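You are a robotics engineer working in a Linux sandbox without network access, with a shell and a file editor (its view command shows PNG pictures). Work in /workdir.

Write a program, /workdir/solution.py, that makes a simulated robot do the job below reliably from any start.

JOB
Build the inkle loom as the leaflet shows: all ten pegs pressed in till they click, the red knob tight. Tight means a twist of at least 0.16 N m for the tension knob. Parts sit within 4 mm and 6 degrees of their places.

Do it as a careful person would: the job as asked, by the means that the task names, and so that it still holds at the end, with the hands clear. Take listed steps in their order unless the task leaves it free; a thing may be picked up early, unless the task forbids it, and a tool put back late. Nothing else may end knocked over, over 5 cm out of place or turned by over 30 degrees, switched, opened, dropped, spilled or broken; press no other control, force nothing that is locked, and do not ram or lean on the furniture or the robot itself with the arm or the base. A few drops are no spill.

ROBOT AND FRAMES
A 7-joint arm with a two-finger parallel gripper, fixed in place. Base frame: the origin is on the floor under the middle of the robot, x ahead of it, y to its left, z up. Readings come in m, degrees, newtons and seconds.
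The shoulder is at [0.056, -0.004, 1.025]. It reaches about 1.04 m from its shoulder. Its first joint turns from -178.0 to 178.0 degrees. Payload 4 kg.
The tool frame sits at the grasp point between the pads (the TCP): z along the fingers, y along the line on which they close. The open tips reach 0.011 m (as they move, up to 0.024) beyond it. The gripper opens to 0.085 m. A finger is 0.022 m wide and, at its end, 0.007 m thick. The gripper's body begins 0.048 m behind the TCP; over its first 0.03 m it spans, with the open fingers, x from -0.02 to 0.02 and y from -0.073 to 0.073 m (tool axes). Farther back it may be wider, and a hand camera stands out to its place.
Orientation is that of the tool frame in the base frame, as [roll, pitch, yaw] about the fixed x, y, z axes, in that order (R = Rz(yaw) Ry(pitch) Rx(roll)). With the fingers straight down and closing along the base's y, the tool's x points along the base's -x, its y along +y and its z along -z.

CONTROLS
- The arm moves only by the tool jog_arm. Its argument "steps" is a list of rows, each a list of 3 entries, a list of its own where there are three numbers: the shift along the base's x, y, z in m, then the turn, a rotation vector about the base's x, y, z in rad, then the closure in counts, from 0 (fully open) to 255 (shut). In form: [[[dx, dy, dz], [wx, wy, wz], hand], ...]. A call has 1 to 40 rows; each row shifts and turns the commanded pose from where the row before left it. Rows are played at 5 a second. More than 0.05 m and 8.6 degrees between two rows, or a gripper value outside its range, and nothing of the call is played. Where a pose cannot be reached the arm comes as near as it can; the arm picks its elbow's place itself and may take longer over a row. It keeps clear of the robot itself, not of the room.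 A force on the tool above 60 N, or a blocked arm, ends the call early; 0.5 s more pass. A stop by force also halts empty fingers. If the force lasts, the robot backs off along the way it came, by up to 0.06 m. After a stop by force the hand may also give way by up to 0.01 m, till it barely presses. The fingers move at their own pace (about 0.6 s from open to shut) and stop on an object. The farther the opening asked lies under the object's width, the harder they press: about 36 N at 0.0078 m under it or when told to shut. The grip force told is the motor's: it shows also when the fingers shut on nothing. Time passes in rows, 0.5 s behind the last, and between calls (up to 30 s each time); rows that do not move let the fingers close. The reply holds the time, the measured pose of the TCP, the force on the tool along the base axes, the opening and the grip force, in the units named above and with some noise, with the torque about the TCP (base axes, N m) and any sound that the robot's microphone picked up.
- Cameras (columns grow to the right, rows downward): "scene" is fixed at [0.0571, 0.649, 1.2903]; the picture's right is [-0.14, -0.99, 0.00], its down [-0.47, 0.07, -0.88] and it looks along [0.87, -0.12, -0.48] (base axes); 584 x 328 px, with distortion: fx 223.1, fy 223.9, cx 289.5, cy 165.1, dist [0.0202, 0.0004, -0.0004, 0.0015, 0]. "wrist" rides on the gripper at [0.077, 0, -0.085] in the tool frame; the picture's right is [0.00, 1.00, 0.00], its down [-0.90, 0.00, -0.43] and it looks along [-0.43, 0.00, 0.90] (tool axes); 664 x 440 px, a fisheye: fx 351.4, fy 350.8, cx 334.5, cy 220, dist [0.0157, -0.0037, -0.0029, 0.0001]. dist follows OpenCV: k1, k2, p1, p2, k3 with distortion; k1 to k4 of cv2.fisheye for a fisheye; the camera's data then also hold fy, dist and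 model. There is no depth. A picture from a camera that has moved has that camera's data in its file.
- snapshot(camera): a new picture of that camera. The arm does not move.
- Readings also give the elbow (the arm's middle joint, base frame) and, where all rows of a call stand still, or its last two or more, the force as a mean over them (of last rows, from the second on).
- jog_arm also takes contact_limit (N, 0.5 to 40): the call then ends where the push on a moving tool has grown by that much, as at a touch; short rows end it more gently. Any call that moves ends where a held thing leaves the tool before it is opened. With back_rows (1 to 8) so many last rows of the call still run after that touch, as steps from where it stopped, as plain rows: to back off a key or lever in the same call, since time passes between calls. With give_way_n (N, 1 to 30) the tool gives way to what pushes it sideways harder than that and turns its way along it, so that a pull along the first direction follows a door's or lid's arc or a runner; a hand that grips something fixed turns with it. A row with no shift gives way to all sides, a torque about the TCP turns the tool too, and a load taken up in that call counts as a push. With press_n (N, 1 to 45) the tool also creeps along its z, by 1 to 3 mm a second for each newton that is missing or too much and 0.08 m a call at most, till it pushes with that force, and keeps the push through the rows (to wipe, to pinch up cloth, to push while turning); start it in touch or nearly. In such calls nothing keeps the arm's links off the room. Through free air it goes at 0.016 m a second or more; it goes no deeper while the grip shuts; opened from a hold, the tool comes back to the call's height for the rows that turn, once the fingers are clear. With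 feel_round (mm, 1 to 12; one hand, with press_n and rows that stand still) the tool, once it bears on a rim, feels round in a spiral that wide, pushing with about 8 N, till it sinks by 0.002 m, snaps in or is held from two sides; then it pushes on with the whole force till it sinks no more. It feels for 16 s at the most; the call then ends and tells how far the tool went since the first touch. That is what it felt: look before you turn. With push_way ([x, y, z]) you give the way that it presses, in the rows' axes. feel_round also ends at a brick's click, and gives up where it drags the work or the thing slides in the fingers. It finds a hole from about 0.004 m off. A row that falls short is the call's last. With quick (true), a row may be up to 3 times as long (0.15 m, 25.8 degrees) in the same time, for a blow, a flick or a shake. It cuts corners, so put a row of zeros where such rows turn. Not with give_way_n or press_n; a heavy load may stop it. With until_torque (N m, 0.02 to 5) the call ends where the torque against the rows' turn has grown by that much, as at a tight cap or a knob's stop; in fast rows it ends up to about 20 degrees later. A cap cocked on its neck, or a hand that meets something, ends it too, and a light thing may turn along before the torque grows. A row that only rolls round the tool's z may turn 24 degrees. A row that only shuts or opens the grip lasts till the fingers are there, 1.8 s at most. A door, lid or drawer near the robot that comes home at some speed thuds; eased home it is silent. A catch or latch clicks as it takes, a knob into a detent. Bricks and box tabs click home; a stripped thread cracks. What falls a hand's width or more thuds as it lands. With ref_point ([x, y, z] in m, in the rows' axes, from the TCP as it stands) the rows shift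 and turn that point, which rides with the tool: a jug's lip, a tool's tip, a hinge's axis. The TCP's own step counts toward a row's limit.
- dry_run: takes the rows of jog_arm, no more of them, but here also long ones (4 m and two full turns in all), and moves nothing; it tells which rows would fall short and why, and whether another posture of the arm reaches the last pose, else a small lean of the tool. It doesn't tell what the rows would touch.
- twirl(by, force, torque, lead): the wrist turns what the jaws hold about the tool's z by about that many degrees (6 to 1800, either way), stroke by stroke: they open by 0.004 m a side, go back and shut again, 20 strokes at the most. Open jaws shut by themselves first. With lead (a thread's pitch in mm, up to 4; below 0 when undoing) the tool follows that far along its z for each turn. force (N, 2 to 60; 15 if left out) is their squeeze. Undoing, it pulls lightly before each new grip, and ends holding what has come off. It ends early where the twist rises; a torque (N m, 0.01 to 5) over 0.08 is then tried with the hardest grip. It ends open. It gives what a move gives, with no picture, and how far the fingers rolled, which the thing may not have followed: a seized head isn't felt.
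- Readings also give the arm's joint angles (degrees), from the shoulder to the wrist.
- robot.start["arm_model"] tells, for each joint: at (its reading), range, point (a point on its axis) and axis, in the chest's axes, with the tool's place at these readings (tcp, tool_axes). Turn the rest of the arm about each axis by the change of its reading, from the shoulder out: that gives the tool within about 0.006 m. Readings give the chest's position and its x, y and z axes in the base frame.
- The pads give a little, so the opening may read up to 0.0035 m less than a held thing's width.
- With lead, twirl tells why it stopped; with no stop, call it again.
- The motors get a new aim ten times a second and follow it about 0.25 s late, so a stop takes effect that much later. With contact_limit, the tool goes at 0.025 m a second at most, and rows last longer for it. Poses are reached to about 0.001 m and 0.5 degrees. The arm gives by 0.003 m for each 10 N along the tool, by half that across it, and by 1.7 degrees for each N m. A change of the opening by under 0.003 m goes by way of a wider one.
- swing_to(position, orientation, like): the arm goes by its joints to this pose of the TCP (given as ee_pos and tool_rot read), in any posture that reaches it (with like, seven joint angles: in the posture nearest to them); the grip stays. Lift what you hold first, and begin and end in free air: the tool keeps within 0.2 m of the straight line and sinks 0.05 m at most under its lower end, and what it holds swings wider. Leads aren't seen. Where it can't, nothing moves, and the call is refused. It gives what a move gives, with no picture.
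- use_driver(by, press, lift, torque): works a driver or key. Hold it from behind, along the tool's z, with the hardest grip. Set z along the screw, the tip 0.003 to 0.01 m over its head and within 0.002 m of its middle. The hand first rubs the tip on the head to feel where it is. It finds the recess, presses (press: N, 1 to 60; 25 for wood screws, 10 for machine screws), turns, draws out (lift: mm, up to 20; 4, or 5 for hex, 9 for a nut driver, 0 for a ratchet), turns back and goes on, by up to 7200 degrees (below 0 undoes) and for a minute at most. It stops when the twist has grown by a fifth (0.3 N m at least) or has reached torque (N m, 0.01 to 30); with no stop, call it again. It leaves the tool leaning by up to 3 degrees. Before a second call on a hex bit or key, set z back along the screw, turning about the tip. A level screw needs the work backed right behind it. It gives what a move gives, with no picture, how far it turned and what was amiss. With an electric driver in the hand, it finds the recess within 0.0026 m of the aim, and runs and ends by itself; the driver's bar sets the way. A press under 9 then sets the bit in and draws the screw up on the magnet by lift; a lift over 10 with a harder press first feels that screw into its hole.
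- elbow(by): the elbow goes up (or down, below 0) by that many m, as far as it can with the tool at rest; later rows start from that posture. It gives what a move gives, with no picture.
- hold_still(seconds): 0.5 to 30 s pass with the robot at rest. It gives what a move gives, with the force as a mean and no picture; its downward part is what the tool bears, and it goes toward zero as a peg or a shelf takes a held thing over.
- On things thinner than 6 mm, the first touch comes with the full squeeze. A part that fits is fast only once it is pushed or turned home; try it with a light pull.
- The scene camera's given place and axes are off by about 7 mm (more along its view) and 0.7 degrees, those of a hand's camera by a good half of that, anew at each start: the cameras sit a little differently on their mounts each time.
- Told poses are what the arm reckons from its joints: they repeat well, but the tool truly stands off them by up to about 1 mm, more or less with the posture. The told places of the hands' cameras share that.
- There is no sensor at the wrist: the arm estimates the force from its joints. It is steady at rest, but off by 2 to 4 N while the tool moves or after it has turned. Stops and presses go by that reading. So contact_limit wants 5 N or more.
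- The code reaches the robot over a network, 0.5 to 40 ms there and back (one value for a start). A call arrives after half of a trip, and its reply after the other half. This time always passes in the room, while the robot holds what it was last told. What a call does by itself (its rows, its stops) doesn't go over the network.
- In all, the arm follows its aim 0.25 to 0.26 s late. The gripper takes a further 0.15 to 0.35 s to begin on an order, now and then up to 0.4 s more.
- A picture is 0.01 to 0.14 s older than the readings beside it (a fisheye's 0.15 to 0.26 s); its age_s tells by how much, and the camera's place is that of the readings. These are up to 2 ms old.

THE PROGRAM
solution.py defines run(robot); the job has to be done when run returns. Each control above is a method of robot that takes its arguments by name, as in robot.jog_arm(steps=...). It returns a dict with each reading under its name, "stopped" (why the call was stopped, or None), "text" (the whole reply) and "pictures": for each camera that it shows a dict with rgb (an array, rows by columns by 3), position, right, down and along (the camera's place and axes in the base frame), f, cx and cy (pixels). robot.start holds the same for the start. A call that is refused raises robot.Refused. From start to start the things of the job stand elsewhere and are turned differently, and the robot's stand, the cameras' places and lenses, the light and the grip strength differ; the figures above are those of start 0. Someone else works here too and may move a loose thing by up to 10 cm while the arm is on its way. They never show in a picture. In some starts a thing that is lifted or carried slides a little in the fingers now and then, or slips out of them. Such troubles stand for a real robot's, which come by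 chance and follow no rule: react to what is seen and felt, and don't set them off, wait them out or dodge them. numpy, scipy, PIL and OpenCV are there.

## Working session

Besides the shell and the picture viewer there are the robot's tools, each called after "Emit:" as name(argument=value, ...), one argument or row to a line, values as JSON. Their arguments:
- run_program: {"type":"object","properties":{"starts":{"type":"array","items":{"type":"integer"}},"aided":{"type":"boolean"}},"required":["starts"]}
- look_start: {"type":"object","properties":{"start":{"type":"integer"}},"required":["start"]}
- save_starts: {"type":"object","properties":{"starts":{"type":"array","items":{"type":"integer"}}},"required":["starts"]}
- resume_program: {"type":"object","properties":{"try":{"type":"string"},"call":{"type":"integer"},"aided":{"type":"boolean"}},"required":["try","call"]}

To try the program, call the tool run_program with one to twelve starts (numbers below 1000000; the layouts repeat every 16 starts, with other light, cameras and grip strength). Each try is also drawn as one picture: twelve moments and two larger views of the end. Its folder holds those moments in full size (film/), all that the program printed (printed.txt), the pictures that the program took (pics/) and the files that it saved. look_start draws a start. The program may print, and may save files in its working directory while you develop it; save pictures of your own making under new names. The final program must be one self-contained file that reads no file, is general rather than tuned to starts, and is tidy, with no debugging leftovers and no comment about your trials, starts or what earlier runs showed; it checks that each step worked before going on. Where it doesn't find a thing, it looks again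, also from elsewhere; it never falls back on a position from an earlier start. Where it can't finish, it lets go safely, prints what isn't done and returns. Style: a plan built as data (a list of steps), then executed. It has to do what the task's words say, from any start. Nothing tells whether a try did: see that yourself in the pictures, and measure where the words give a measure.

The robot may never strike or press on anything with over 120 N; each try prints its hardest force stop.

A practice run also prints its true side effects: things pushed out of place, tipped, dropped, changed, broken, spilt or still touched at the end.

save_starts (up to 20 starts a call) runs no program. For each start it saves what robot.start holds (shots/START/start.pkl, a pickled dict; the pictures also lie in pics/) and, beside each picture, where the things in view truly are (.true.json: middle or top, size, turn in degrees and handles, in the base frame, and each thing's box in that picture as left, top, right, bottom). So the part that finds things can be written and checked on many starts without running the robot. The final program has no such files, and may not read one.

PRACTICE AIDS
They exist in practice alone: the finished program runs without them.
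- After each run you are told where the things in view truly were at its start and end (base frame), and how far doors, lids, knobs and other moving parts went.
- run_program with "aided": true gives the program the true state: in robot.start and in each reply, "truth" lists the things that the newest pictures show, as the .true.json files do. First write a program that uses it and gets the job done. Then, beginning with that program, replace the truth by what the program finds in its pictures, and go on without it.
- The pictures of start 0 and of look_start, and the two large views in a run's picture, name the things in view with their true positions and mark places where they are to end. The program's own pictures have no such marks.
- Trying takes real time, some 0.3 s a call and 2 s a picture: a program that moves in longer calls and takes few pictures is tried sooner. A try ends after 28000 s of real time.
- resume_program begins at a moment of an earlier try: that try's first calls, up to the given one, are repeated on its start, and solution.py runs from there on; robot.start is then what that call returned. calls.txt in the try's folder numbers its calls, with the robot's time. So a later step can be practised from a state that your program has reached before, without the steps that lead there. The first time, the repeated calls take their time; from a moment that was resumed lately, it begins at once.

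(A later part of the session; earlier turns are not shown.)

```bash
cd /workdir; cat src/p7*
```

```text
# ---------------------------------------------------------------- the work

SEATS = {"block": pose((*STUD[:2], 0.011)), "washer": pose((*STUD[:2], 0.023)), "knob": pose((*STUD[:2], 0.032)),
         **{name: pose((x, MORTISE_Y, -MORTISE_DEPTH), X * 90) for name, x in MORTISE_X.items()}}
THREAD_PITCH = 0.00125
SEATING_TURN = 2270
STAND_OFF = 0.034


class Builder:
    def __init__(self, robot):
        self.arm, self.room = Arm(robot), Room()
        self.pilot = Pilot(self.arm, self.room)
        self.scout, self.planner = Scout(self.pilot), Planner(self.pilot)
        self.held = self.hold = None
        self.wound = 0

    def pick(self, name, hold, path):
        arm, room = self.arm, self.room
        arm.opening = hold.opening
        self.pilot.travel(backed(room.loose[name] @ hold.tool, HOVER), path)
        self.scout.confirm(name)
        grasp = room.loose[name] @ hold.tool
        arm.go(backed(grasp, 0.022))
        arm.feel(grasp)
        short = carry(inv(grasp), arm.pose[:3, 3])
        if norm(short) < 0.003:
            arm.grip(0)
        if abs(arm.width - hold.width) > 0.003:
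            self.release(hold)
            self.scout.views = []
            raise Trouble(f"the fingers did not get round the {kind_of(name)}")
        del room.loose[name]
        self.held, self.hold = name, replace(hold, tool=hold.tool @ pose(short * (1, 0, 1)))
        arm.go(shifted(grasp, Z * 0.06))

    def in_hand(self):
        return shape_of(self.held), self.arm.pose @ inv(self.hold.tool)

    def take_aim(self):
        """Sees how the held part sits in the fingers and where the base is, both in one picture."""
        picture = self.arm.picture()
        self.scout.check_hold(self.held, self.hold, picture)
        self.scout.check_base(picture, self.in_hand())

    def release(self, hold):
        """Opens the fingers and draws them away."""
        self.arm.grip(hold.opening)
        self.held = None
        self.arm.go(backed(self.arm.aim, HOVER))

    def bring(self, goal):
        """Carries the held part to where it comes to a goal from."""
        tool = self.hold.tool
        self.pilot.travel(shifted(goal.pose, goal.lead) @ tool, self.planner.work_path(goal, tool),
                          self.planner.load(self.held, tool))

    def lay_down(self, goal):
        name = self.held
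        self.bring(goal)
        with suppress(Trouble):
            self.scout.check_hold(name, self.hold, self.arm.picture())
            self.arm.go(shifted(goal.pose, Z * 0.012) @ self.hold.tool)
        self.arm.feel(goal.pose @ self.hold.tool)
        self.room.loose[name] = self.in_hand()[1]
        self.release(self.hold)

    def drag(self, name):
        """Hooks the shut fingers behind a part that lies too far off, and pulls it nearer."""
        arm, T = self.arm, self.room.loose[name]
        points, hand = carry(T, shape_of(name).points()), hand_points(0)
        nearest = points[norm(points - arm.kinematics.shoulder, axis=-1).argmin()]
        out = arm.outward(nearest)
        end = points[np.abs((points - nearest) @ np.cross(Z, out)) < 0.04]
        behind = end[(end @ out).argmax()]
        tip = np.r_[(behind + out * 0.015)[:2], self.room.mat[2, 3] + 0.003]
        for tilt in (20, 30, 40, 50, 58):
            hook = backed(frame(tip + Z * 0.011 * sin(tilt), out * sin(tilt) - Z * cos(tilt), out), fingertip(0))
            path = through(shifted(hook, Z * 0.06), hook, shifted(hook, -out * 0.12), shifted(hook, Z * 0.06 - out * 0.11))
            if min(map(arm.kinematics.ease, path)) > 8 and self.room.gap(path, hand, name) > 0.001:
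                arm.opening = 0
                self.pilot.travel(shifted(hook, Z * 0.06), path)
                arm.feel(hook)
                arm.feel(shifted(arm.pose, Z * 0.001 - out * 0.12), 15)
                arm.go(shifted(arm.pose, Z * 0.06 + out * 0.01))
                return
        raise Trouble(f"the {kind_of(name)} lies where it cannot be taken")

    def fetch(self, name, goals):
        """Takes a part so that it suits one of the goals; lays it down afresh or pulls it nearer first if need be."""
        kind, planner = kind_of(name), self.planner
        holds, fitting = holds_of(kind), fitting_holds(kind)
        for _ in range(6):
            self.scout.locate(name)
            T = self.room.loose[name]
            choice = (kind == "peg" or tilt_of(T) < 12) and planner.choose(name, T, fitting, goals)
            if choice:
                self.pick(name, choice[0], choice[2])
                return choice[1]
            choice = (planner.choose(name, T, holds, planner.free_places(name, fitting[0]))
                      or planner.choose(name, T, holds, planner.free_places(name, min(holds, key=lambda h: h.cost))))
            if choice:
                self.pick(name, choice[0], choice[2])
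                self.lay_down(choice[1])
            else:
                self.drag(name)
        raise Trouble(f"the {kind} cannot be taken the right way round")

    def lower(self, goal, entry):
        """Lines the held part up by sight and lowers it on to a goal; for the last entry metres it is guided."""
        arm, room = self.arm, self.room
        seat = inv(room.base) @ goal.pose
        for _ in range(3):
            self.bring(replace(goal, pose=room.base @ seat))
            self.take_aim()
            tool = room.base @ seat @ self.hold.tool
            arm.go(shifted(tool, Z * (entry + 0.006)))
            arm.feel(shifted(tool, Z * -0.002))
            if arm.pose[2, 3] > tool[2, 3] + 0.0025:
                arm.play(still=5, press_n=12, feel_round=3, push_way=[0, 0, -1])
            if arm.pose[2, 3] < tool[2, 3] + 0.0025:
                return
            arm.go(shifted(tool, goal.lead))
        raise Trouble(f"the {self.held} will not go down into its place")

    # ---- the steps of the plan

    def find_kit(self):
        self.scout.find_base()
        self.scout.survey()

    def set_block(self):
        self.lower(self.fetch("block", [Goal(self.room.base @ SEATS["block"], Z * 0.050)]), STUD[2])
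        self.release(self.hold)
        self.scout.check_seat("block", SEATS["block"])

    def set_washer(self):
        """The fingertips meet the block before the washer does; it slides the last bit down the stud by itself."""
        above = shifted(self.room.base @ SEATS["washer"], Z * 0.009)
        goal = self.fetch("washer", [Goal(above @ pose(turn=Z * spin), Z * 0.020) for spin in range(0, 360, 30)])
        tips = carry(self.hold.tool, hand_points(self.hold.width))[:, 2].min()
        drop = 0.010 + tips
        self.lower(Goal(shifted(goal.pose, Z * -drop), goal.lead), drop + 0.001)
        self.release(self.hold)
        self.scout.check_seat("washer", SEATS["washer"])

    def set_post(self, name):
        self.lower(self.fetch(name, [Goal(self.room.base @ SEATS[name], Z * 0.045)]), MORTISE_DEPTH)
        self.release(self.hold)
        self.scout.check_seat(name, SEATS[name])

    def start_knob(self):
        """Sets the knob on the stud and gives it a quarter turn, so that the thread takes."""
        self.wound = 0
        starts = [self.room.base @ self.knob_seat() @ pose(turn=Z * spin) for spin in range(0, 360, 30)]
        self.lower(self.fetch("knob", [Goal(T, Z * 0.020, [T @ pose(turn=Z * -88)]) for T in starts]), 0)
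        self.wind(88)
        self.arm.grip(self.hold.opening)
        self.wind(-44)
        self.release(self.hold)
        self.scout.check_seat("knob", self.knob_seat())

    def knob_seat(self):
        """Where the knob is on the base, to judge by how far it has been wound on."""
        return shifted(SEATS["knob"], Z * THREAD_PITCH * max(0, SEATING_TURN - self.wound) / 360)

    def wind(self, angle):
        """Turns the hand clockwise about the stud, down its thread if it grips; tells whether nothing stopped it."""
        arm, stud = self.arm, carry(self.room.base, STUD)
        gripping, quick, start = arm.opening == 0, abs(angle) > 60, arm.aim
        lead = THREAD_PITCH / 360 * (gripping and self.wound < SEATING_TURN)
        path = [shifted(turned(start, stud, Z * -a), Z * -a * lead)
                for a in np.linspace(0, angle, int(abs(angle) / (16.1 if quick else 8.1)) + 2)[1:]]
        free = arm.play(path, quick=quick, **({"until_torque": 0.8} if gripping else {}))
        if gripping:
            self.wound += (20 - turn_between(start, arm.pose)[2]) % 360 - 20
        return free

    def tighten_knob(self):
        """Winds the knob down in long strokes, then in short ones till it no longer follows the hand.

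        The fully squeezed pads slip on it, or take the whole base along, only at a twist well over the one asked.
        """
        arm, room, lobe = self.arm, self.room, 360 / KNOB_LOBES
        hold, sweep = self.planner.turning_hold(room.base @ self.knob_seat())
        arm.opening = hold.opening
        grasp = room.base @ self.knob_seat() @ hold.tool
        self.pilot.travel(backed(grasp, HOVER), between(backed(grasp, HOVER), grasp))
        self.scout.check_seat("knob", self.knob_seat())
        grasp = room.base @ self.knob_seat() @ hold.tool
        arm.go(backed(grasp, 0.022))
        arm.feel(grasp)
        stalls, spin, most = 0, None, max(self.wound, SEATING_TURN) + 540
        while self.wound < most:
            half = lobe / 4 if stalls else np.clip((SEATING_TURN - 30 - self.wound) / 2, lobe / 4, sweep)
            self.wind(turn_between(room.base @ hold.tool, arm.aim)[2] - half)
            before, picture = room.base, arm.picture()
            self.scout.check_base(picture)
            knob = fit(SHAPES["knob"], room.base @ self.knob_seat(), [picture], (0.002, 0.002, 0.0005, 0.1, 0.1, 0.1)).pose
            spin, spin_before = knob_spin(picture, knob) + self.wound, spin
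            if spin_before is not None:
                slip = abs((spin - spin_before + lobe / 2) % lobe - lobe / 2)
                stalls = stalls + 2 if turn_between(before, room.base)[2] < -4 else (stalls + 1) * (slip > lobe / 4)
                print("stroke", round(self.wound), "slip", round(slip, 1), "stalls", stalls, arm.torque.round(2))
            if stalls >= 2:
                break
            arm.go(room.base @ self.knob_seat() @ pose(turn=Z * half) @ hold.tool)
            arm.grip(0)
            if abs(arm.width - hold.width) > 0.003:
                break
            self.wind(lobe / 2 if stalls else 2 * half)
            arm.grip(hold.opening)
        self.release(hold)
        if stalls < 2:
            raise Trouble("the knob does not come tight")
        self.scout.check_seat("knob", SEATS["knob"])

    def press_peg(self, post, number):
        arm, room, height = self.arm, self.room, peg_holes(post)[number - 1]
        hole = SEATS[post] @ pose((0, height, POST_FACE), X * -90)
        place = room.base @ hole
        goals = [Goal(T, T[:3, 1] * -0.045 + Z * 0.07, [T @ pose(turn=Y * twist) for twist in (14, -14)], abs(roll))
                 for roll in (0, 10, -10, 20, -20) for T in [place @ pose(turn=Y * roll)]]
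        pegs = [name for name in room.loose if kind_of(name) == "peg"] or ["peg 0"]
        goal = self.fetch(min(pegs, key=lambda name: norm(room.loose.get(name, place)[:3, 3] - arm.pose[:3, 3])), goals)
        seat = inv(room.base) @ goal.pose
        for rise in (0, 0.0012, -0.0012, 0):
            self.bring(replace(goal, pose=room.base @ seat))
            self.take_aim()
            arm.go(room.base @ seat @ pose(Y * -STAND_OFF) @ self.hold.tool)
            home = self.scout.find_hole(room.base @ seat, self.in_hand())
            if self.twist_in(shifted(home, Z * rise), 0.004 + 0.05 * height):
                self.release(self.hold)
                room.fitted[f"peg {number} of the {post}"] = hole
                return
        raise Trouble("the peg will not click in")

    def twist_in(self, home, give):
        """Works the peg in till it clicks, twisting it to and fro, which takes too little force to tip the base.

        The post may give way by so much before that.
        """
        arm, tool = self.arm, self.hold.tool

        def twist(depth, advance):
            arm.run([home @ pose(Y * (depth + advance * i / 8), Y * angle) @ tool
                     for i, angle in enumerate((7, 14, 7, 0, -7, -14, -7, 0), 1)])
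            print("twist", round((depth + advance) * 1000, 1), (arm.force @ home[:3, :3]).round(1), arm.heard)

        arm.go(home @ pose(Y * (-TENON - 0.002)) @ tool)
        arm.heard = ""
        for depth in np.arange(-TENON - 0.002, give, 0.002):
            twist(depth, 0.002)
            if "snap" in arm.heard:
                return True
        for depth in np.arange(give, -TENON, -0.006):
            twist(depth, -0.006)
        arm.go(home @ pose(Y * -STAND_OFF) @ tool)
        return False

    def let_go(self):
        """Lays down whatever the hand still holds."""
        arm, name = self.arm, self.held
        if name and abs(arm.width - self.hold.width) < 0.006:
            arm.go(shifted(arm.pose, Z * 0.03))
            here = self.in_hand()[1]
            goals = self.planner.free_places(name, self.hold)
            if not goals:
                raise Trouble(f"there is no room to lay the {kind_of(name)} down")
            self.lay_down(min(goals, key=lambda goal: goal.cost + norm(turn_between(here, goal.pose)) / 5))
        elif name:
            self.room.loose[name] = shifted(self.in_hand()[1], Z * (self.room.mat[2, 3] - arm.pose[2, 3]))
            self.release(self.hold)


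@dataclass
class Step:
    words: str
    action: object
    arguments: tuple = ()


PLAN = [
    Step("find the base and the parts", Builder.find_kit),
    Step("set the tension block over the stud", Builder.set_block),
    Step("put the washer on the stud", Builder.set_washer),
    Step("start the knob on the stud", Builder.start_knob),
    Step("turn the knob tight", Builder.tighten_knob),
    *(Step(f"stand the {post} in its mortise", Builder.set_post, (post,))
      for post in ("short post", "medium post", "tall post")),
    *(Step(f"press peg {number} into the {post}", Builder.press_peg, (post, number))
      for post in ("short post", "tall post", "medium post") for number in range(1, len(peg_holes(post)) + 1)),
]
TRIES = 4


def attempt(builder, step, refusal):
    """Does a step, trying again after trouble; tells whether it is done."""
    for _ in range(TRIES):
        try:
            builder.let_go()
            step.action(builder, *step.arguments)
            return True
        except (Trouble, refusal) as trouble:
            print(f"{step.words}: {trouble}")
    return False


def run(robot):
    builder = Builder(robot)
    left = list(itertools.dropwhile(lambda step: attempt(builder, step, robot.Refused), PLAN))
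    print("Not done: " + "; ".join(step.words for step in left) if left else "The loom is built.")
```

```bash
cd /workdir; cat src/p3* src/p4*
```

```text
# ---------------------------------------------------------------- seeing

# Logarithms of red over green, blue over green and green, all against the mat's colour; then their spreads.
COLOURS = {
    "mat": ((0.0, 0.0, -0.1), (0.10, 0.10, 0.8)),
    "table": ((0.31, 0.22, 0.2), (0.07, 0.06, 0.6)),
    "wood": ((0.46, -0.01, 0.3), (0.07, 0.06, 0.25)),
    "brown": ((0.57, 0.07, -0.55), (0.09, 0.09, 0.3)),
    "brass": ((0.50, -0.48, 0.2), (0.14, 0.14, 0.4)),
    "red": ((1.20, 0.28, -0.5), (0.28, 0.12, 0.5)),
    "dark": ((0.35, 0.10, -1.7), (0.40, 0.40, 0.4)),
}


def resample(image, pixels):
    pixels = np.asarray(pixels, np.float32)
    return cv2.remap(image, pixels[..., 0], pixels[..., 1], cv2.INTER_LINEAR)


def greenish(rgb):
    return (rgb[..., 1] > 1.08 * rgb[..., 0] + 2) & (rgb[..., 1] > 1.08 * rgb[..., 2] + 2) & (rgb[..., 1] > 40)


class Camera:
    """What is learnt about the wrist camera: how it really sits on its mount and how it shows the mat."""

    def __init__(self):
        self.correction = np.eye(4)
        self.green = None


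class Picture:
    def __init__(self, data, tool, width, camera):
        self.rgb = cv2.GaussianBlur(np.asarray(data["rgb"], np.float32), (0, 0), 0.6)
        self.told = frame(data["position"], np.array(data["along"]), np.array(data["right"]))
        self.focus, self.centre = np.array([data["f"], data["fy"]]), np.array([data["cx"], data["cy"]])
        self.bend = np.r_[data["dist"][::-1], 1]
        self.tool, self.width, self.camera = tool, width, camera
        self.classes = None
        self.mask_fingers()

    @property
    def pose(self):
        return self.told @ self.camera.correction

    def lens(self, points):
        """The pixels of points given in the camera's frame."""
        off = norm(points[..., :2], axis=-1, keepdims=True) + 1e-12
        angle = np.arctan2(off, points[..., 2:])
        return points[..., :2] / off * angle * np.polyval(self.bend, np.minimum(angle, 1.3) ** 2) * self.focus + self.centre

    def project(self, points):
        return self.lens(carry(inv(self.pose), points))

    def mask_fingers(self):
        self.free = np.zeros(self.rgb.shape[:2], np.float32)
        self.free[2:-2, 2:-2] = 1
        for low, high in finger_boxes(self.width):
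            pixels = self.project(carry(self.tool, box_points(low - 0.0007, high + 0.0007, 0.01)))
            cv2.fillConvexPoly(self.free, cv2.convexHull(pixels.round().astype(np.int32)), 0)

    def colour(self, name):
        """For each pixel, how likely it is to be of a colour."""
        if self.classes is None:
            green = greenish(self.rgb) & (self.free > 0)
            if green.sum() > 8000 or self.camera.green is None:
                self.camera.green = np.median(self.rgb[green], 0) if green.any() else np.full(3, 128.0)
            logs = np.log((self.rgb + 4) / (self.camera.green + 4))
            tone = np.stack([logs[..., 0] - logs[..., 1], logs[..., 2] - logs[..., 1], logs[..., 1]], -1)
            odds, burnt = {}, self.rgb[..., 0] > 249
            for kind, (mean, spread) in COLOURS.items():
                off = (tone - mean) / spread
                off[..., 0] = np.where(burnt & (off[..., 0] < 0), off[..., 0] / 4, off[..., 0])
                odds[kind] = (1 + (off ** 2).sum(-1) / 4) ** -4
            odds["mat"] *= ~burnt
            total = sum(odds.values()) + 0.002
            self.classes = {kind: np.float32(value / total) for kind, value in odds.items()}
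            self.classes["hole"] = self.classes["dark"] + self.classes["brown"]
        return self.classes[name]

    def match(self, shape, T, reach, others=()):
        """Finds the picture's edges near those of a shape at T.

        Gives the edge points in the shape's frame, their image normals, the pixels found and their weights.
        """
        eye = self.pose[:3, 3]
        rows = shape.seen_from(carry(inv(T), eye))
        points = carry(T, rows[:, :3])
        pixels = self.project(points)
        along = self.project(points + rows[:, 3:6] @ T[:3, :3].T * 1e-4) - pixels
        normals = unit(along) @ [[0, 1], [-1, 0]] * np.where(rows[:, 8:9] < 0, -1, 1)
        shown = np.ones(len(rows), bool)
        for other, place in others:
            shown &= ~other.hides(carry(inv(place), eye), carry(inv(place), points), -0.001)
        if len(rows):
            shown &= resample(self.free, pixels[:, None] + normals[:, None] * [[-1.5], [0], [1.5]]).min(-1) > 0.99
        rows, pixels, normals = rows[shown], pixels[shown], normals[shown]
        if len(rows) < 6:
            return np.zeros((0, 3)), np.zeros((0, 2)), np.zeros((0, 2)), np.zeros(0)
        steps = np.arange(-reach - 4, reach + 4.1, 0.5)
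        lines = pixels[:, None] + normals[:, None] * steps[:, None]
        aside = normals[:, None, ::-1] * (0.8, -0.8)
        profile = (resample(self.rgb, lines + aside) + resample(self.rgb, lines - aside)) / 2
        change, steps = profile[:, 2:] - profile[:, :-2], steps[1:-1]
        strength = norm(change, axis=-1) * np.sqrt(150 / (profile[:, 1:-1].mean(-1) + 20)).clip(1, 1.7)
        strength[(rows[:, 12:] > 0) & (change.sum(-1) > 0)] = 0
        index = np.arange(len(rows))
        grid = np.stack(np.meshgrid(*[np.arange(-reach, reach + 0.1, 1)] * 2), -1).reshape(-1, 2)
        grid = grid[norm(grid, axis=-1) <= reach]
        slots = np.round((grid @ normals.T - steps[0]) * 2).astype(int)
        support = (strength / (strength + 25))[index, slots].mean(-1) - 0.02 * (norm(grid, axis=-1) / (reach + 1)) ** 2
        expected = normals @ grid[support.argmax()]
        peaks = np.zeros_like(strength)
        middle = strength[:, 1:-1]
        peaks[:, 1:-1] = middle * (middle >= strength[:, :-2]) * (middle > strength[:, 2:])
        best = (peaks * np.exp(-0.5 * ((steps - expected[:, None]) / min(2.5, 1.2 + reach / 4)) ** 2)).argmax(-1)
        best = best.clip(1, len(steps) - 2)
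        before, top, after = (strength[index, best + k] for k in (-1, 0, 1))
        found = steps[best] + 0.25 * (after - before) / np.maximum(2 * top - before - after, 1e-3)
        weights = np.clip((peaks[index, best] - 4) / 20, 0, 1) * (np.abs(found - expected) < 4)
        return rows[:, :3], normals, pixels + normals * found[:, None], weights

    def misfit(self, T, points, normals, pixels):
        """Pixel distances of matched points, with their slopes by the shape's pose and by the camera's."""
        relative = inv(self.pose) @ T
        seen = carry(relative, points)
        here = self.lens(seen)
        slope = np.stack([((self.lens(seen + 1e-5 * axis) - here) * normals).sum(-1) / 1e-5 for axis in np.eye(3)], -1)
        own = slope @ relative[:3, :3]
        return (((here - pixels) * normals).sum(-1), np.c_[own, np.radians(np.cross(points, own))],
                -np.c_[slope, np.radians(np.cross(seen, slope))])


@dataclass
class Fit:
    pose: np.ndarray
    support: float
    count: int


def fit(shape, start, pictures, slack, reaches=(8, 4, 2, 1), others=(), about=np.eye(4), calibrate=False):
    """Moves a shape from start till its edges lie on those of the pictures.

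    slack is how far it is expected to move along and round the axes of about, a frame fixed in the shape. With
    calibrate, the camera's place on its mount is found along with it.
    """
    T, camera = start.copy(), pictures[0].camera
    sway = np.eye(12)
    sway[:3, :3] = sway[3:6, 3:6] = about[:3, :3].T
    sway[:3, 3:6] = about[:3, :3].T @ np.radians(np.cross(np.eye(3), about[:3, 3])).T
    sway /= np.r_[slack, np.multiply((0.004,) * 3 + (0.5,) * 3, 1 if calibrate else 1e-6)][:, None]
    stiffness = sway.T @ sway
    if shape.round_about is not None:
        stiffness[3 + shape.round_about, 3 + shape.round_about] += 1e6
    errors = weights = np.zeros(0)
    for reach in reaches:
        matches = [picture.match(shape, T, reach, others) for picture in pictures]
        weights = np.concatenate([match[3] for match in matches])
        for width in (reach + 2, reach / 2 + 1, reach / 4 + 0.5, reach / 8 + 0.4):
            parts = [picture.misfit(T, *match[:3]) for picture, match in zip(pictures, matches)]
            errors = np.concatenate([part[0] for part in parts])
            slopes = np.vstack([np.c_[part[1], part[2]] for part in parts])
            trust = weights / (1 + (errors / width) ** 2) ** 2 * 0.3
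            moved = inv(start) @ T
            drift = np.r_[moved[:3, 3], turn_between(np.eye(4), moved), np.zeros(6)]
            step = -np.linalg.solve(slopes.T * trust @ slopes + stiffness,
                                    slopes.T * trust @ errors + stiffness @ drift)
            T = T @ pose(step[:3], step[3:6])
            if calibrate:
                camera.correction = camera.correction @ pose(step[6:9], step[9:])
    nearest = min(norm(picture.pose[:3, 3] - T[:3, 3]) for picture in pictures)
    on_edge = np.minimum(1, 3 * weights) * (np.abs(errors) < max(1.2, shape.rough * pictures[0].focus[0] / nearest))
    return Fit(T, on_edge.sum() / max(len(on_edge), 1), len(on_edge))


def knob_spin(picture, T):
    """How the knob at T is turned, up to whole lobes; read off the part of its rim that has no wall behind it."""
    angles = np.arange(0, 360, 30 / KNOB_LOBES)
    out = np.c_[cos(angles), sin(angles), 0 * angles]
    rings = out * np.arange(0.013, 0.018, 0.0004)[:, None, None] + Z * 0.008
    redness = (np.log(resample(picture.rgb, picture.project(carry(T, rings))) + 4) @ (1, -2, 1)).mean(0)
    ripple = redness - np.mean([np.roll(redness, k) for k in range(-6, 6)], 0)
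    clear = np.clip(0.5 - 4 * (unit(carry(inv(T), picture.pose[:3, 3]) - rings.mean(0)) * out).sum(-1), 0, 1)
    return np.angle((clear * ripple) @ np.exp(1j * KNOB_LOBES * np.radians(angles)), deg=True) / KNOB_LOBES


def make_patterns():
    """How each part looks from above: the height of its top over its origin, and patches of colour with weights."""
    patterns = {
        "base": (0, [(rectangle(-0.175, 0.175, -0.05, 0.05), "wood", 0.8)]
                 + [(rectangle(x - 0.018, x + 0.018, 0.014, 0.026), "hole", 0.1) for x in MORTISE_X.values()]),
        "block": (0.011, [(rectangle(-0.033, 0.033, -0.017, 0.017), "wood", 0.6),
                          (rectangle(0.017, 0.027, -0.075, -0.022), "brown", 0.4),
                          (rectangle(-0.007, 0.007, -0.003, 0.003), "hole", 0.1)]),
        "washer": (0.001, [(arc(0, 0, 0.013), "brass", 1.1)]),
        "knob": (0.004, [(arc(0, 0, 0.015), "red", 1.2)]),
        "peg": (0.002, [(rectangle(-0.006, 0.006, -0.069, 0.009), "brown", 1.1)])}
    for name, length in POST_LENGTH.items():
        holes = [(arc(0, y, 0.004), "hole", 0.1) for y in peg_holes(name)[-2:]]
        holes += [(arc(0, 0.056, 0.004), "hole", 0.1), (arc(0, 0.017, 0.005), "hole", -0.2)]
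        patterns[name] = (POST_FACE, [(rectangle(-0.02, 0.02, 0, length), "wood", 0.8)] + holes)
    return patterns


PATTERNS = make_patterns()


def kernels(patches, middle, yaw, cell):
    """Filters, one for each colour, that answer to the patches and not to the same colour round about them."""
    half = int(max(norm(outline - middle, axis=-1).max() for outline, _, _ in patches) / cell) + 6
    filters = {}
    for outline, colour, weight in patches:
        corners = (outline - middle) @ [[cos(yaw), sin(yaw)], [-sin(yaw), cos(yaw)]] / cell + half
        patch = cv2.fillConvexPoly(np.zeros((2 * half + 1,) * 2, np.float32), (corners * 16).astype(np.int32), 1, 8, 4)
        answer = patch / patch.sum()
        if colour != "hole":
            rim = cv2.dilate(patch, np.ones((7, 7))) - cv2.dilate(patch, np.ones((3, 3)))
            answer -= rim / rim.sum()
        filters[colour] = filters.get(colour, 0) + answer * weight
    return filters


def plan_view(pictures, ground, colours, others):
    """Maps of colours over points on a level, merged from the pictures that show them best, without known things."""
    maps, total = dict.fromkeys(colours, 0), 1e-3
    for picture in pictures:
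        free = picture.free.copy()
        for other, place in others:
            for low, high in other.boxes:
                outline = picture.project(carry(place, box_points(low, high, 0.02)))
                cv2.fillConvexPoly(free, cv2.convexHull(outline.round().astype(np.int32)), 0)
        pixels, sight = picture.project(ground), picture.pose[:3, 3] - ground
        weight = resample(free, pixels) * np.maximum(unit(sight)[..., 2] - 0.4, 0) ** 4 / (sight ** 2).sum(-1)
        for colour in colours:
            maps[colour] += weight * resample(picture.colour(colour), pixels)
        total += weight
    return {colour: np.float32(maps[colour] / total) for colour in colours}


def spot(name, pictures, around, span, others=(), count=3):
    """Likely poses of a part that lies flat round about a point and at its height, as (score, pose), best first."""
    top, patches = PATTERNS[name]
    cell = 0.004 if name == "base" else 0.0025
    xs, ys = (np.arange(-span, span, cell) + at for at in around[:2])
    ground = np.stack(np.broadcast_arrays(xs[None], ys[:, None], around[2] + top), -1)
    maps = plan_view(pictures, ground, {colour for _, colour, _ in patches}, others)
    outline = patches[0][0]
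    middle, length = outline.mean(0), np.ptp(outline, axis=0).max()
    yaws = [0] if name in ("washer", "knob") else np.arange(0, 180 if name == "peg" else 360, min(8, 1.2 / length))
    scores = np.array([sum(cv2.filter2D(maps[colour], -1, kernel, borderType=cv2.BORDER_CONSTANT)
                           for colour, kernel in kernels(patches, middle, yaw, cell).items()) for yaw in yaws])
    best, found = scores.max(0), []
    for _ in range(count):
        row, column = np.unravel_index(best.argmax(), best.shape)
        T = pose((xs[column], ys[row], around[2]), Z * yaws[scores[:, row, column].argmax()])
        found.append((best[row, column], T @ pose(np.r_[-middle, 0])))
        cv2.circle(best, (int(column), int(row)), int(0.025 / cell), -1, -1)
    return found



# ---------------------------------------------------------------- the arm and the room it moves in

class Trouble(Exception):
    """Something went otherwise than planned; the step may be tried again."""


class Arm:
    """The robot's controls, in terms of poses: aim is the one commanded and pose the one measured.

    The fingers go to self.opening during every move.
    """

    def __init__(self, robot):
        self.robot, self.kinematics, self.camera = robot, Kinematics(robot.start), Camera()
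        self.opening, self.heard = FULLY_OPEN, ""
        self.read(robot.start)
        self.aim = self.pose
        self.first_picture = Picture(robot.start["pictures"]["wrist"], self.pose, self.width, self.camera)
        self.mount = inv(self.pose) @ self.first_picture.told

    def read(self, reply):
        self.pose = pose(reply["ee_pos"])
        self.pose[:3, :3] = Rotation.from_euler("xyz", reply["tool_rot"], degrees=True).as_matrix()
        self.joints, self.width = np.array(reply["joint angles"]), reply["grip_width"]
        self.force, self.torque = np.array(reply.get("mean force", reply["force"])), np.array(reply["ft_torque"])
        self.stopped = reply["stopped"]
        self.heard += str(reply.get("heard", ""))

    def play(self, path=(), still=0, **options):
        """Takes the tool through poses, a row for each, and rests for still rows; tells whether nothing stopped it."""
        closure, path = int(255 * (1 - self.opening / FULLY_OPEN)), [self.aim, *path]
        path += path[-1:] * still
        rows = [[(B[:3, 3] - A[:3, 3]).tolist(), np.radians(turn_between(A, B)).round(7).tolist(), closure]
                for A, B in zip(path, path[1:])]
        for first in range(0, len(rows), 40):
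            self.read(self.robot.jog_arm(steps=rows[first:first + 40], **options))
            self.aim = self.pose if self.stopped or "press_n" in options else path[min(first + 40, len(rows))]
            if self.stopped:
                return False
        return True

    def run(self, path):
        if not self.play(between(self.aim, path[0]) + path[1:]):
            raise Trouble(f"a move was cut short ({self.stopped})")
        if norm(self.pose[:3, 3] - path[-1][:3, 3]) > 0.012 or norm(turn_between(self.pose, path[-1])) > 4:
            raise Trouble("the arm did not get where it was sent")

    def go(self, *poses):
        self.run(through(self.aim, *poses))

    def feel(self, T, limit=6):
        """Moves slowly to a pose; tells whether it got there without touching anything."""
        return self.play(between(self.aim, T, 0.004), contact_limit=limit)

    def grip(self, opening):
        self.opening = opening
        self.play(still=1)

    def swing(self, T, joints):
        """Goes to a pose by the joints; tells whether the robot found a way."""
        angles = Rotation.from_matrix(T[:3, :3]).as_euler("xyz", degrees=True).tolist()
        try:
            self.read(self.robot.swing_to(position=T[:3, 3].tolist(), orientation=angles, like=joints.tolist()))
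        except self.robot.Refused:
            return False
        self.aim = self.pose if self.stopped else T
        return True

    def picture(self):
        """Lets the arm come to rest, which also shows by how much the aim is off, and takes a picture."""
        self.play(still=1)
        place = self.aim[:3, 3]
        self.aim = shifted(turned(self.aim, place, turn_between(self.aim, self.pose) / 3), (self.pose[:3, 3] - place) / 3)
        return Picture(self.robot.snapshot(camera="wrist")["pictures"]["wrist"], self.pose, self.width, self.camera)

    def outward(self, place):
        """The level direction from the shoulder to a place."""
        return unit((place - self.kinematics.shoulder) * (1, 1, 0))


def kind_of(name):
    return "peg" if name.startswith("peg") else name


def shape_of(name):
    return SHAPES[kind_of(name)]


class Room:
    """Where things are: loose parts in the robot's frame, fitted parts in the base's, and what stands round them."""

    def __init__(self):
        self.base = self.mat = None
        self.loose, self.fitted, self.fixtures = {}, {}, {}

    def lay_out(self, mat):
        """Notes the mat, the table under it and the space behind it, where the leaflet stands."""
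        half = np.array(MAT_SIZE) / 2
        self.mat = mat
        self.fixtures = {
            "mat": (Shape(1).box(-half * (1, 1, 2), half * (1, 1, 0)), mat),
            "table": (Shape(1).box((-2, -0.4, -1), (2, 1, -MAT_SIZE[2])), mat),
            "leaflet": (Shape(1).box((-0.45, 0, 0), (0.45, 1, 0.27)), mat @ pose(Y * (half[1] + 0.02), X * -12))}

    def note_cradles(self):
        """A peg or washer that lies raised above the mat has its rack or plinth under it."""
        for name, T in self.loose.items():
            place = carry(inv(self.mat), T[:3, 3])
            if kind_of(name) == "peg" and place[2] > 0.0095:
                self.fixtures[f"rack of {name}"] = RACK, frame(T[:3, 3], Z, np.cross(T[:3, 1], Z))
            if name == "washer" and place[2] > 0.005:
                self.fixtures["plinth"] = PLINTH, self.mat @ pose(place)

    def things(self, *but):
        places = {**self.loose, **{name: self.base @ T for name, T in self.fitted.items()}, "base": self.base}
        return [(shape_of(name), T) for name, T in places.items() if name not in but and T is not None]

    def gap(self, path, points, *but):
        """How far points that ride along a path keep from everything, up to 0.03."""
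        cloud, least = np.concatenate([carry(T, points) for T in path]), 0.03
        for shape, T in self.things(*but) + [thing for name, thing in self.fixtures.items() if name not in but]:
            for low, high in shape.boxes:
                top = T[2, 3] + np.maximum(T[2, :3] * low, T[2, :3] * high).sum()
                near = carry(inv(T), cloud[cloud[:, 2] < top + least])
                least = np.maximum(low - near, near - high).max(-1).min(initial=least)
        return least


class Pilot:
    """Takes the hand, and what it holds, from place to place without touching anything."""

    def __init__(self, arm, room):
        self.arm, self.room, self.kinematics = arm, room, arm.kinematics

    def routes(self, A, B, points, *but):
        """Clear paths from A to B for points that ride with the tool, the shortest first."""
        needed = min(0.02, self.room.gap([A, B], points, *but) - 0.001)
        paths = []
        for laps in (0, 1, -1):
            paths.append(between(A, B, laps=laps))
            for rise, pull in itertools.product((0.01, 0.06, 0.12, 0.2), (0, 0.1)):
                height = max(A[2, 3], B[2, 3]) + rise
                first, last = (shifted(T, Z * (height - T[2, 3]) - pull * self.arm.outward(T[:3, 3])) for T in (A, B))
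                paths.append(between(A, first) + between(first, last, laps=laps) + between(last, B))
        for path in sorted(paths, key=len):
            if self.kinematics.ease(path[len(path) // 2]) > -20 and self.room.gap(path, points, *but) > needed:
                yield path

    def try_route(self, goal, ahead, points, wanted):
        """Follows the first route that leaves the joints the wanted margin, if there is one."""
        now = self.kinematics.margin(self.arm.joints)
        for path in itertools.islice(self.routes(self.arm.aim, goal, points), 12):
            margins = self.kinematics.follow(self.arm.joints, path + ahead)[:, 0]
            if margins.min() > min(4, wanted, now - 1) and margins[len(path) - 1:].min() > wanted:
                self.arm.run(path)
                return True
        return False

    def travel(self, goal, ahead=(), load=np.zeros((0, 3))):
        """Goes to a pose, in a posture from which the poses ahead can be reached. The load rides with the tool."""
        points, ahead = np.vstack([hand_points(max(self.arm.width, self.arm.opening)), load]), list(ahead)
        best = self.kinematics.follow(self.kinematics.postures(goal), [goal] + ahead).min(0).max()
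        if self.try_route(goal, ahead, points, 0 if len(load) else np.clip(best - 3, 0, 10)):
            return
        self.change_posture(goal, ahead, points)
        if not self.try_route(goal, ahead, points, np.clip(best - 5, 0, 8)) and not self.try_route(goal, ahead, points, -2):
            raise Trouble("there is no way to go on from here")

    def parked(self, T):
        """The pose moved to above everything, at an easy distance from the shoulder."""
        place = self.kinematics.shoulder + self.arm.outward(T[:3, 3]) * (0.42 + 0.15 * sin(tilt_of(T)))
        place[2] = T[2, 3] if self.room.mat is None else self.room.mat[2, 3] + 0.33
        return shifted(T, place - T[:3, 3])

    def change_posture(self, goal, ahead, points):
        """Parks the hand and swings into the posture that best suits what is to come."""
        if not self.try_route(self.parked(self.arm.pose), [], points, -2):
            self.arm.go(shifted(self.arm.pose, Z * 0.08))
        there = self.parked(goal)
        postures = self.kinematics.postures(there)
        margins = self.kinematics.follow(postures, [there] + between(there, goal) + ahead).min(0)
        merits = (np.minimum(margins, 20) - np.abs(postures - self.arm.joints).max(-1) / 30
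                  - np.abs(self.kinematics.SWIVELS) / 15)
        for joints in postures[np.argsort(-merits)]:
            if self.arm.swing(there, joints):
                return

    def viewpoints(self, at, distance, aside, ahead, roll):
        """Poses of the tool from which the camera sees a point much as asked, the closest to that first."""
        out = self.arm.outward(at)
        left, points = np.cross(Z, out), hand_points(FULLY_OPEN)
        choices = itertools.product((1, 1.3, 1.7), (0, 10, -10, 20, -20, 30, 40, 50, 60), (0, 30, -30, 60, -60))
        for farther, lean, twist in sorted(choices, key=lambda c: 80 * c[0] + abs(c[1]) + abs(c[2]) / 4):
            sight = unit(out * np.tan(np.radians(min(ahead + lean, 65))) + left * np.tan(np.radians(aside)) - Z)
            right = out * sin(roll + twist) - left * cos(roll + twist)
            T = frame(at - sight * distance * farther, sight, right) @ inv(self.arm.mount)
            if self.kinematics.ease(T) > 14 and self.room.gap([T], points) > 0.02:
                yield T

    def look(self, at, distance=0.22, aside=0, ahead=0, roll=0):
        """A picture of a point from above, the line of sight leaning aside and ahead by about so much."""
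        arm = self.arm
        choices = list(itertools.islice(self.viewpoints(at, distance, aside, ahead, roll), 8))
        if not choices:
            raise Trouble("the camera cannot be brought to look there")
        direct = (T for T in choices if self.kinematics.follow(arm.joints, between(arm.aim, T)).min() > 10)
        arm.opening = FULLY_OPEN
        self.travel(next(direct, choices[0]))
        return arm.picture()
```

```bash
cd /workdir; cat src/p5* src/p6*
```

```text
# ---------------------------------------------------------------- finding things

BENCH_HEIGHTS = np.arange(0.64, 0.90, 0.03)
REST_HEIGHT = {"tall post": POST_FACE, "medium post": POST_FACE, "short post": POST_FACE,
               "block": 0.011, "washer": 0.001, "knob": 0.008, "peg": 0.007}
PEG_COUNT = sum(len(peg_holes(name)) for name in POST_LENGTH)


def middle_of(name):
    corners = np.concatenate(shape_of(name).boxes)
    return (corners.min(0) + corners.max(0)) / 2


def guesses(kind, T):
    """The poses that a part may have when it looks like T from above."""
    turns = [0 * Z]
    if kind == "knob":
        turns += [np.array([cos(way), sin(way), 0]) * tilt for way in range(0, 360, 45) for tilt in (45, 90)]
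    if kind == "peg":
        turns += [Z * 180]
    if kind in POST_LENGTH:
        turns += [Y * 20, Y * -20, Z * 180]
    return [T @ turned(np.eye(4), middle_of(kind), turn) for turn in turns]


def levelled(name, T):
    """The pose laid flat, if it is as flat as the camera can tell."""
    if tilt_of(T) > (2 if name in POST_LENGTH else 5):
        return T
    return frame(carry(T, middle_of(name)), Z, T[:3, 0]) @ pose(-middle_of(name))


class Scout:
    """Keeps the room up to date with the wrist camera."""

    def __init__(self, pilot):
        self.pilot, self.arm, self.room = pilot, pilot.arm, pilot.room
        self.views, self.surveys = [], 0

    def green_middle(self, picture):
        """The middle of the green that a picture shows on the bench, or None."""
        xs = np.arange(-1.1, 1.1, 0.01)
        ground = np.stack(np.broadcast_arrays(xs[None], xs[:, None], BENCH_HEIGHTS.mean()), -1)
        pixels = picture.project(ground)
        green = greenish(resample(picture.rgb, pixels)) & (resample(picture.free, pixels) > 0.9)
        count, labels, sizes, _ = cv2.connectedComponentsWithStats(green.astype(np.uint8))
        if count < 2 or sizes[1:, 4].max() < 150:
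            return None
        return ground[labels == 1 + sizes[1:, 4].argmax()].mean(0)

    def glimpse_base(self):
        """Looks down from high up, wherever green shows and then round the robot, till the base is in view."""
        ahead = self.arm.outward(self.arm.pose[:3, 3]) * 0.65 + Z * BENCH_HEIGHTS.mean()
        picture = self.arm.first_picture
        for turn in (0, 0, 40, -40, 80, -80, 130, -130):
            at = self.green_middle(picture)
            if at is None or turn:
                at = carry(pose(turn=Z * turn), ahead)
            picture = self.pilot.look(at, 0.47, ahead=15)
            spots = [spot("base", [picture], np.r_[at[:2], z], 0.45, count=1)[0] for z in BENCH_HEIGHTS]
            score, T = max(spots, key=lambda s: s[0])
            found = fit(SHAPES["base"], T, [picture], (0.02, 0.02, 0.03, 0.01, 0.01, 4), (14, 8, 4, 2, 1))
            if score > 0.6 and found.support > 0.5:
                return found.pose
        raise Trouble("the base is nowhere to be seen")

    def find_base(self):
        """Finds the base and, from pictures all round it, how the camera sits."""
        self.room.base = self.glimpse_base()
        self.room.lay_out(self.room.base @ pose((0, -0.05, -BASE_HEIGHT)))
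        at = self.room.base[:3, 3]
        pictures = [self.pilot.look(at, *view) for view in (
            (0.34, 0, 0, 0), (0.22, -20, 0, 90), (0.22, 0, 25, 0), (0.22, 20, 0, -90), (0.22, 0, -8, 0))]
        found = fit(SHAPES["base"], self.room.base, pictures, (0.02, 0.02, 0.02, 0.01, 0.01, 3),
                    (20, 14, 8, 4, 2, 1, 1), calibrate=True)
        if found.support < 0.6:
            self.arm.camera.correction = np.eye(4)
            raise Trouble("the base does not show clearly")
        self.room.base = found.pose
        self.room.lay_out(fit(SHAPES["mat"], found.pose @ pose((0, -0.05, -BASE_HEIGHT)), pictures,
                              (0.02, 0.02, 1e-5, 0.01, 0.01, 2), (14, 8, 4, 2)).pose)

    def check_base(self, picture, *others):
        """Follows the base if it has slid."""
        found = fit(SHAPES["base"], self.room.base, [picture], (0.004, 0.004, 0.001, 0.2, 0.2, 2), (10, 4, 2, 1),
                    self.room.things("base") + list(others))
        if found.support < 0.45:
            raise Trouble("the base is not where it was")
        self.room.base = found.pose

    def recognise(self, kind, pictures, around, span, others, count=1):
        """The poses of up to count parts of a kind that lie round about a point, on the mat or near its level."""
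        level, found = self.room.mat[2, 3] + REST_HEIGHT[kind], []
        spots = [s for rise in (0, BASE_HEIGHT)
                 for s in spot(kind, pictures, np.r_[around[:2], level + rise], span, others, count + 1)]
        for score, T in sorted(spots, key=lambda s: -s[0]):
            centre = carry(T, middle_of(kind))
            if score < 0.35 or len(found) == count:
                break
            if all(norm((carry(F, middle_of(kind)) - centre)[:2]) > 0.014 for F in found):
                best = max((fit(SHAPES[kind], guess, pictures, (0.01, 0.01, 0.01, 8, 8, 6), (12, 6, 3, 1), others,
                                pose(middle_of(kind))) for guess in guesses(kind, T)), key=lambda f: f.support)
                if best.support > 0.55:
                    found.append(levelled(kind, best.pose))
        return found

    def survey(self):
        """Looks over the whole mat, each time from somewhere else, and notes the loose parts."""
        room, sway = self.room, (0, 1, -1, 2, -2)[self.surveys % 5]
        pictures = [self.pilot.look(carry(room.mat, (x + 0.03 * sway, -0.05, 0)), 0.34, 8 * sway)
                    for x in (0.30, 0.10, -0.10, -0.30)]
        room.loose, self.views = {}, []
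        for kind in REST_HEIGHT:
            count = (PEG_COUNT if kind == "peg" else 1) - sum(kind_of(name) == kind for name in room.fitted)
            found = self.recognise(kind, pictures, room.mat[:3, 3], 0.58, room.things(), count) if count else []
            room.loose.update({f"peg {i}" if kind == "peg" else kind: T for i, T in enumerate(found)})
        if not self.surveys:
            room.note_cradles()
        self.surveys += 1

    def locate(self, name):
        """Finds just where a loose part lies, from two sides; looks over the whole mat if it has gone."""
        room = self.room
        for again in range(4):
            if again:
                self.survey()
            if name in room.loose:
                at = carry(room.loose[name], middle_of(name))
                distance, stance = 0.25 if name in POST_LENGTH else 0.21, (25, 180) if kind_of(name) == "peg" else ()
                self.views = [self.pilot.look(at, distance, aside, *stance) for aside in (-17, 17)]
                found = self.recognise(kind_of(name), self.views, at, 0.2, room.things(name))
                if found:
                    room.loose[name] = found[0]
                    return
        raise Trouble(f"the {kind_of(name)} is nowhere to be seen")

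    def confirm(self, name):
        """Checks from above that a located part is still there, and refines its pose."""
        shape, T, others, picture = shape_of(name), self.room.loose[name], self.room.things(name), self.arm.picture()
        slack, about = (0.002, 0.002, 0.002, 2, 2, 2), pose(middle_of(name))
        T = levelled(name, fit(shape, T, self.views + [picture], slack, (4, 2, 1), others, about).pose)
        now = fit(shape, T, [picture], (0.001, 0.001, 0.0002, 0.1, 0.1, 1), (4, 2, 1), others, about)
        if now.support < 0.5:
            self.views = []
            raise Trouble(f"the {kind_of(name)} has moved")
        self.room.loose[name] = now.pose

    def check_hold(self, name, hold, picture):
        """Measures how the held part sits between the fingers, and notes that in the hold."""
        pads = hold.tool @ pose(Z * 0.016)
        found = fit(shape_of(name), picture.tool @ inv(hold.tool), [picture], (0.003, 0.0002, 0.002, 0.3, 3, 0.3),
                    (10, 4, 2, 1), about=pads)
        if found.support < 0.45:
            raise Trouble(f"the {kind_of(name)} has shifted in the fingers")
        hold.tool = inv(found.pose) @ picture.tool

    def find_hole(self, home, held):
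        """Looks along the held peg at the hole before it; gives the pose that takes the peg home."""
        level = frame(home[:3, 3], -home[:3, 1], np.cross(home[:3, 1], Z))
        found = fit(SHAPES["hole"], level, [self.arm.picture()], (0.003, 0.0001, 0.003, 0.1, 0.1, 0.1), (12, 6, 3, 1), [held])
        if found.support < 0.45 or found.count < 12:
            raise Trouble("the hole is not where it should be")
        return shifted(home, found.pose[:3, 3] - home[:3, 3])

    def check_seat(self, name, seat):
        """Checks that a part that has been let go sits where it belongs on the base."""
        picture, room = self.arm.picture(), self.room
        self.check_base(picture, (shape_of(name), room.base @ seat))
        found = fit(shape_of(name), room.base @ seat, [picture], (0.002, 0.002, 0.002, 2, 2, 2), (6, 3, 1), room.things(name))
        off = inv(room.base @ seat) @ found.pose
        if found.support < 0.45 or norm(off[:3, 3]) > 0.003 or norm(turn_between(np.eye(4), off)) > 5:
            if name not in room.fitted:
                room.loose[name] = found.pose
            raise Trouble(f"the {kind_of(name)} does not sit in its place")
        room.fitted[name] = seat


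# ---------------------------------------------------------------- choosing how to carry a part

HOVER = 0.07


@dataclass(eq=False)
class Hold:
    """A way to grip a part: the tool's pose in the part's frame, the width gripped and the opening to come with."""
    tool: np.ndarray
    width: float
    opening: float
    cost: float


@dataclass(eq=False)
class Goal:
    """Where a part is to go, the shift from there to where it comes from, and poses it passes while being worked."""
    pose: np.ndarray
    lead: np.ndarray
    work: list = field(default_factory=list)
    cost: float = 0


def make_hold(point, heading, tilt, floor, width, play, cost):
    """A hold about a point of a level part; the fingers lean by tilt towards the heading and reach down to floor."""
    ahead = np.array([cos(heading), sin(heading), 0])
    z = ahead * sin(tilt) - Z * cos(tilt)
    depth = (-floor - 0.011 * abs(sin(tilt))) / cos(tilt) - fingertip(width)
    return Hold(frame(np.r_[point, 0] + z * depth, z, ahead), width, min(FULLY_OPEN, width + play), cost)


def holds_of(kind):
    """The holds with which a part can be moved; the cheaper, the surer."""
    if kind == "block":
        return [make_hold((0 if lengthwise else -0.004, 0), 90 * lengthwise + way, tilt, -0.0065,
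                          0.066 if lengthwise else 0.034, 0.022, abs(tilt) + 10 * lengthwise + 5 * (tilt < 0))
                for lengthwise in (0, 1) for way in (0, 180) for tilt in (0, 12, -12, 24, -24)]
    if kind == "washer":
        return [make_hold((0, 0), heading, tilt, floor - 0.011 * sin(tilt), 0.028, 0.018, 2 * tilt + cost)
                for heading in range(0, 360, 10) for tilt in (0, 8, 16) for floor, cost in ((-0.003, 0), (0, 60))]
    if kind == "knob":
        return [make_hold((0, 0), heading, tilt, floor, 0.031, 0.020, 2 * abs(tilt) + cost + 50 * (tilt < 0))
                for heading in range(0, 360, 15) for tilt in (0, 10, 20, 35, -35)
                for floor, cost in ((-0.0065, 0), (-0.003, 60))]
    if kind == "peg":
        return [make_hold((0, -0.039), heading, tilt, floor, 0.014, 0.012, extra + cost)
                for heading, tilt, extra in ((270, -15, 0), (270, -7, 20), (270, -25, 30), (270, 15, 200), (90, -15, 200))
                for floor, cost in ((-0.0095, 0), (-0.0055, 60))]
    length = POST_LENGTH[kind]
    return [make_hold((0, y), heading, tilt, floor, 0.040, 0.020, abs(tilt) / 2 + 300 * abs(y - length / 2) + cost)
            for y in np.linspace(0.025, length - 0.025, 5) for heading in (90, 270)
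            for tilt in (0, 15, -15, 30, 45) for floor, cost in ((-0.006, 0), (-0.0025, 20))]


def fitting_holds(kind):
    """The holds with which a part can be put in its place."""
    if kind in POST_LENGTH:
        y = min(POST_LENGTH[kind] - 0.022, 0.11)
        return [make_hold((0, y), 270, tilt, floor, 0.040, 0.020, abs(tilt - 45) + cost)
                for tilt in (45, 37, 52) for floor, cost in ((-0.006, 0), (-0.0025, 20))]
    return [hold for hold in holds_of(kind) if hold.cost < 200 and (kind != "knob" or tilt_of(hold.tool) > 155)]


class Planner:
    def __init__(self, pilot):
        self.pilot, self.arm, self.room, self.kinematics = pilot, pilot.arm, pilot.room, pilot.kinematics

    def fits_in(self, name, T, hold):
        """Whether the hand can come to a hold on a part at T, and leave it."""
        tool = T @ hold.tool
        way = [backed(tool, distance) for distance in (0, 0.015, 0.035, HOVER)]
        return (min(map(self.kinematics.ease, (tool, way[-1], shifted(tool, Z * 0.06)))) > 7
                and self.room.gap(way, hand_points(hold.opening), name) > 0.0005
                and self.room.gap(way[:1], hand_points(hold.width), name) > 0.0005)

    def load(self, name, tool):
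        return carry(inv(tool), shape_of(name).points())

    def work_path(self, goal, tool):
        return through(*(T @ tool for T in [shifted(goal.pose, goal.lead), goal.pose] + goal.work))

    def choose(self, name, T, holds, goals):
        """The best hold and goal for a part at T, with the tool's path from above the part on; or None."""
        holds = [hold for hold in holds if self.fits_in(name, T, hold)]

        def cost(pair):
            hold, goal = pair
            turns = norm(turn_between(self.arm.pose, T @ hold.tool)) + norm(turn_between(T, goal.pose))
            return hold.cost + goal.cost + turns / 15

        tries = dict.fromkeys(holds, 0)
        for hold, goal in sorted(itertools.product(holds, goals), key=cost):
            tools = [place @ hold.tool for place in [shifted(goal.pose, goal.lead)] + goal.work]
            if tries[hold] > 2 or min(map(self.kinematics.ease, tools)) < 7 or not self.fits_in(name, goal.pose, hold):
                continue
            grasp = T @ hold.tool
            hover, lifted = backed(grasp, HOVER), shifted(grasp, Z * 0.06)
            points = np.vstack([hand_points(hold.width), self.load(name, hold.tool)])
            for route in itertools.islice(self.pilot.routes(lifted, tools[0], points, name), 5):
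                path = through(hover, grasp, lifted) + route + self.work_path(goal, hold.tool)
                if self.kinematics.follow(self.kinematics.postures(hover), path).min(0).max() > 6:
                    return hold, goal, path
            tries[hold] += 1
            if sum(tries.values()) > 30:
                break
        return None

    def free_places(self, name, hold):
        """Goals on the mat where a part can be laid down and then be taken with a hold."""
        room, tool, middle = self.room, hold.tool, middle_of(name)
        points = shape_of(name).points() * (1, 1, 0)
        borne = middle + (points - middle) * (0.6 if name in POST_LENGTH else 1.5)

        def cost(T):
            facing = angle_between(T[:3, :3] @ tool[:3, 2], self.arm.outward(T[:3, 3]))
            distance = norm(carry(T, middle) - room.base[:3, 3])
            return max(0, 30 - self.kinematics.ease(T @ tool)) + facing / 3 + 30 * distance

        def on_mat(T):
            return (np.abs(carry(inv(room.mat) @ T, borne)[:, :2]) < np.array(MAT_SIZE[:2]) / 2).all()

        def free(goal):
            return room.gap([goal.pose], points, name, "mat", "table") > 0.012 and self.fits_in(name, goal.pose, hold)

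        goals, level = [], max(REST_HEIGHT[kind_of(name)], 0.0008 - carry(tool, hand_points(hold.width))[:, 2].min())
        for yaw in range(0, 360, 30):
            places = [room.mat @ pose((x, y, level), Z * yaw) @ pose(-middle)
                      for x in np.arange(-0.16, 0.4, 0.04) for y in np.arange(-0.13, 0.1, 0.04)]
            ranked = sorted((Goal(T, Z * 0.05, cost=cost(T)) for T in filter(on_mat, places)), key=lambda g: g.cost)
            goals += itertools.islice(filter(free, ranked), 4)
        return goals

    def turning_hold(self, T):
        """The hold on the knob at T that lets the hand turn farthest about the stud, and how far either way."""
        out = T[:3, :3].T @ self.arm.outward(T[:3, 3])
        best = None, 0
        for tilt in (0, 10, 20, 30):
            hold = make_hold((0, 0), np.degrees(np.arctan2(out[1], out[0])), tilt, -0.0065, 0.031, 0.020, 0)
            angles, joints = np.arange(0, 161, 8), self.kinematics.postures(T @ hold.tool)[0]
            good = np.full(len(angles), self.fits_in("knob", T, hold))
            for way in (1, -1):
                path = [T @ pose(turn=Z * way * angle) @ hold.tool for angle in angles]
                good &= self.kinematics.follow(joints, path)[:, 0] > 10
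                good &= [self.kinematics.ease(P) > 10 and self.room.gap([P], WRIST_POINTS) > 0.01 for P in path]
            sweep = angles[np.logical_and.accumulate(good)].max(initial=0)
            best = max(best, (hold, sweep), key=lambda pair: pair[1])
        if best[1] < 16:
            raise Trouble("the hand has no room to turn the knob")
        return best
```

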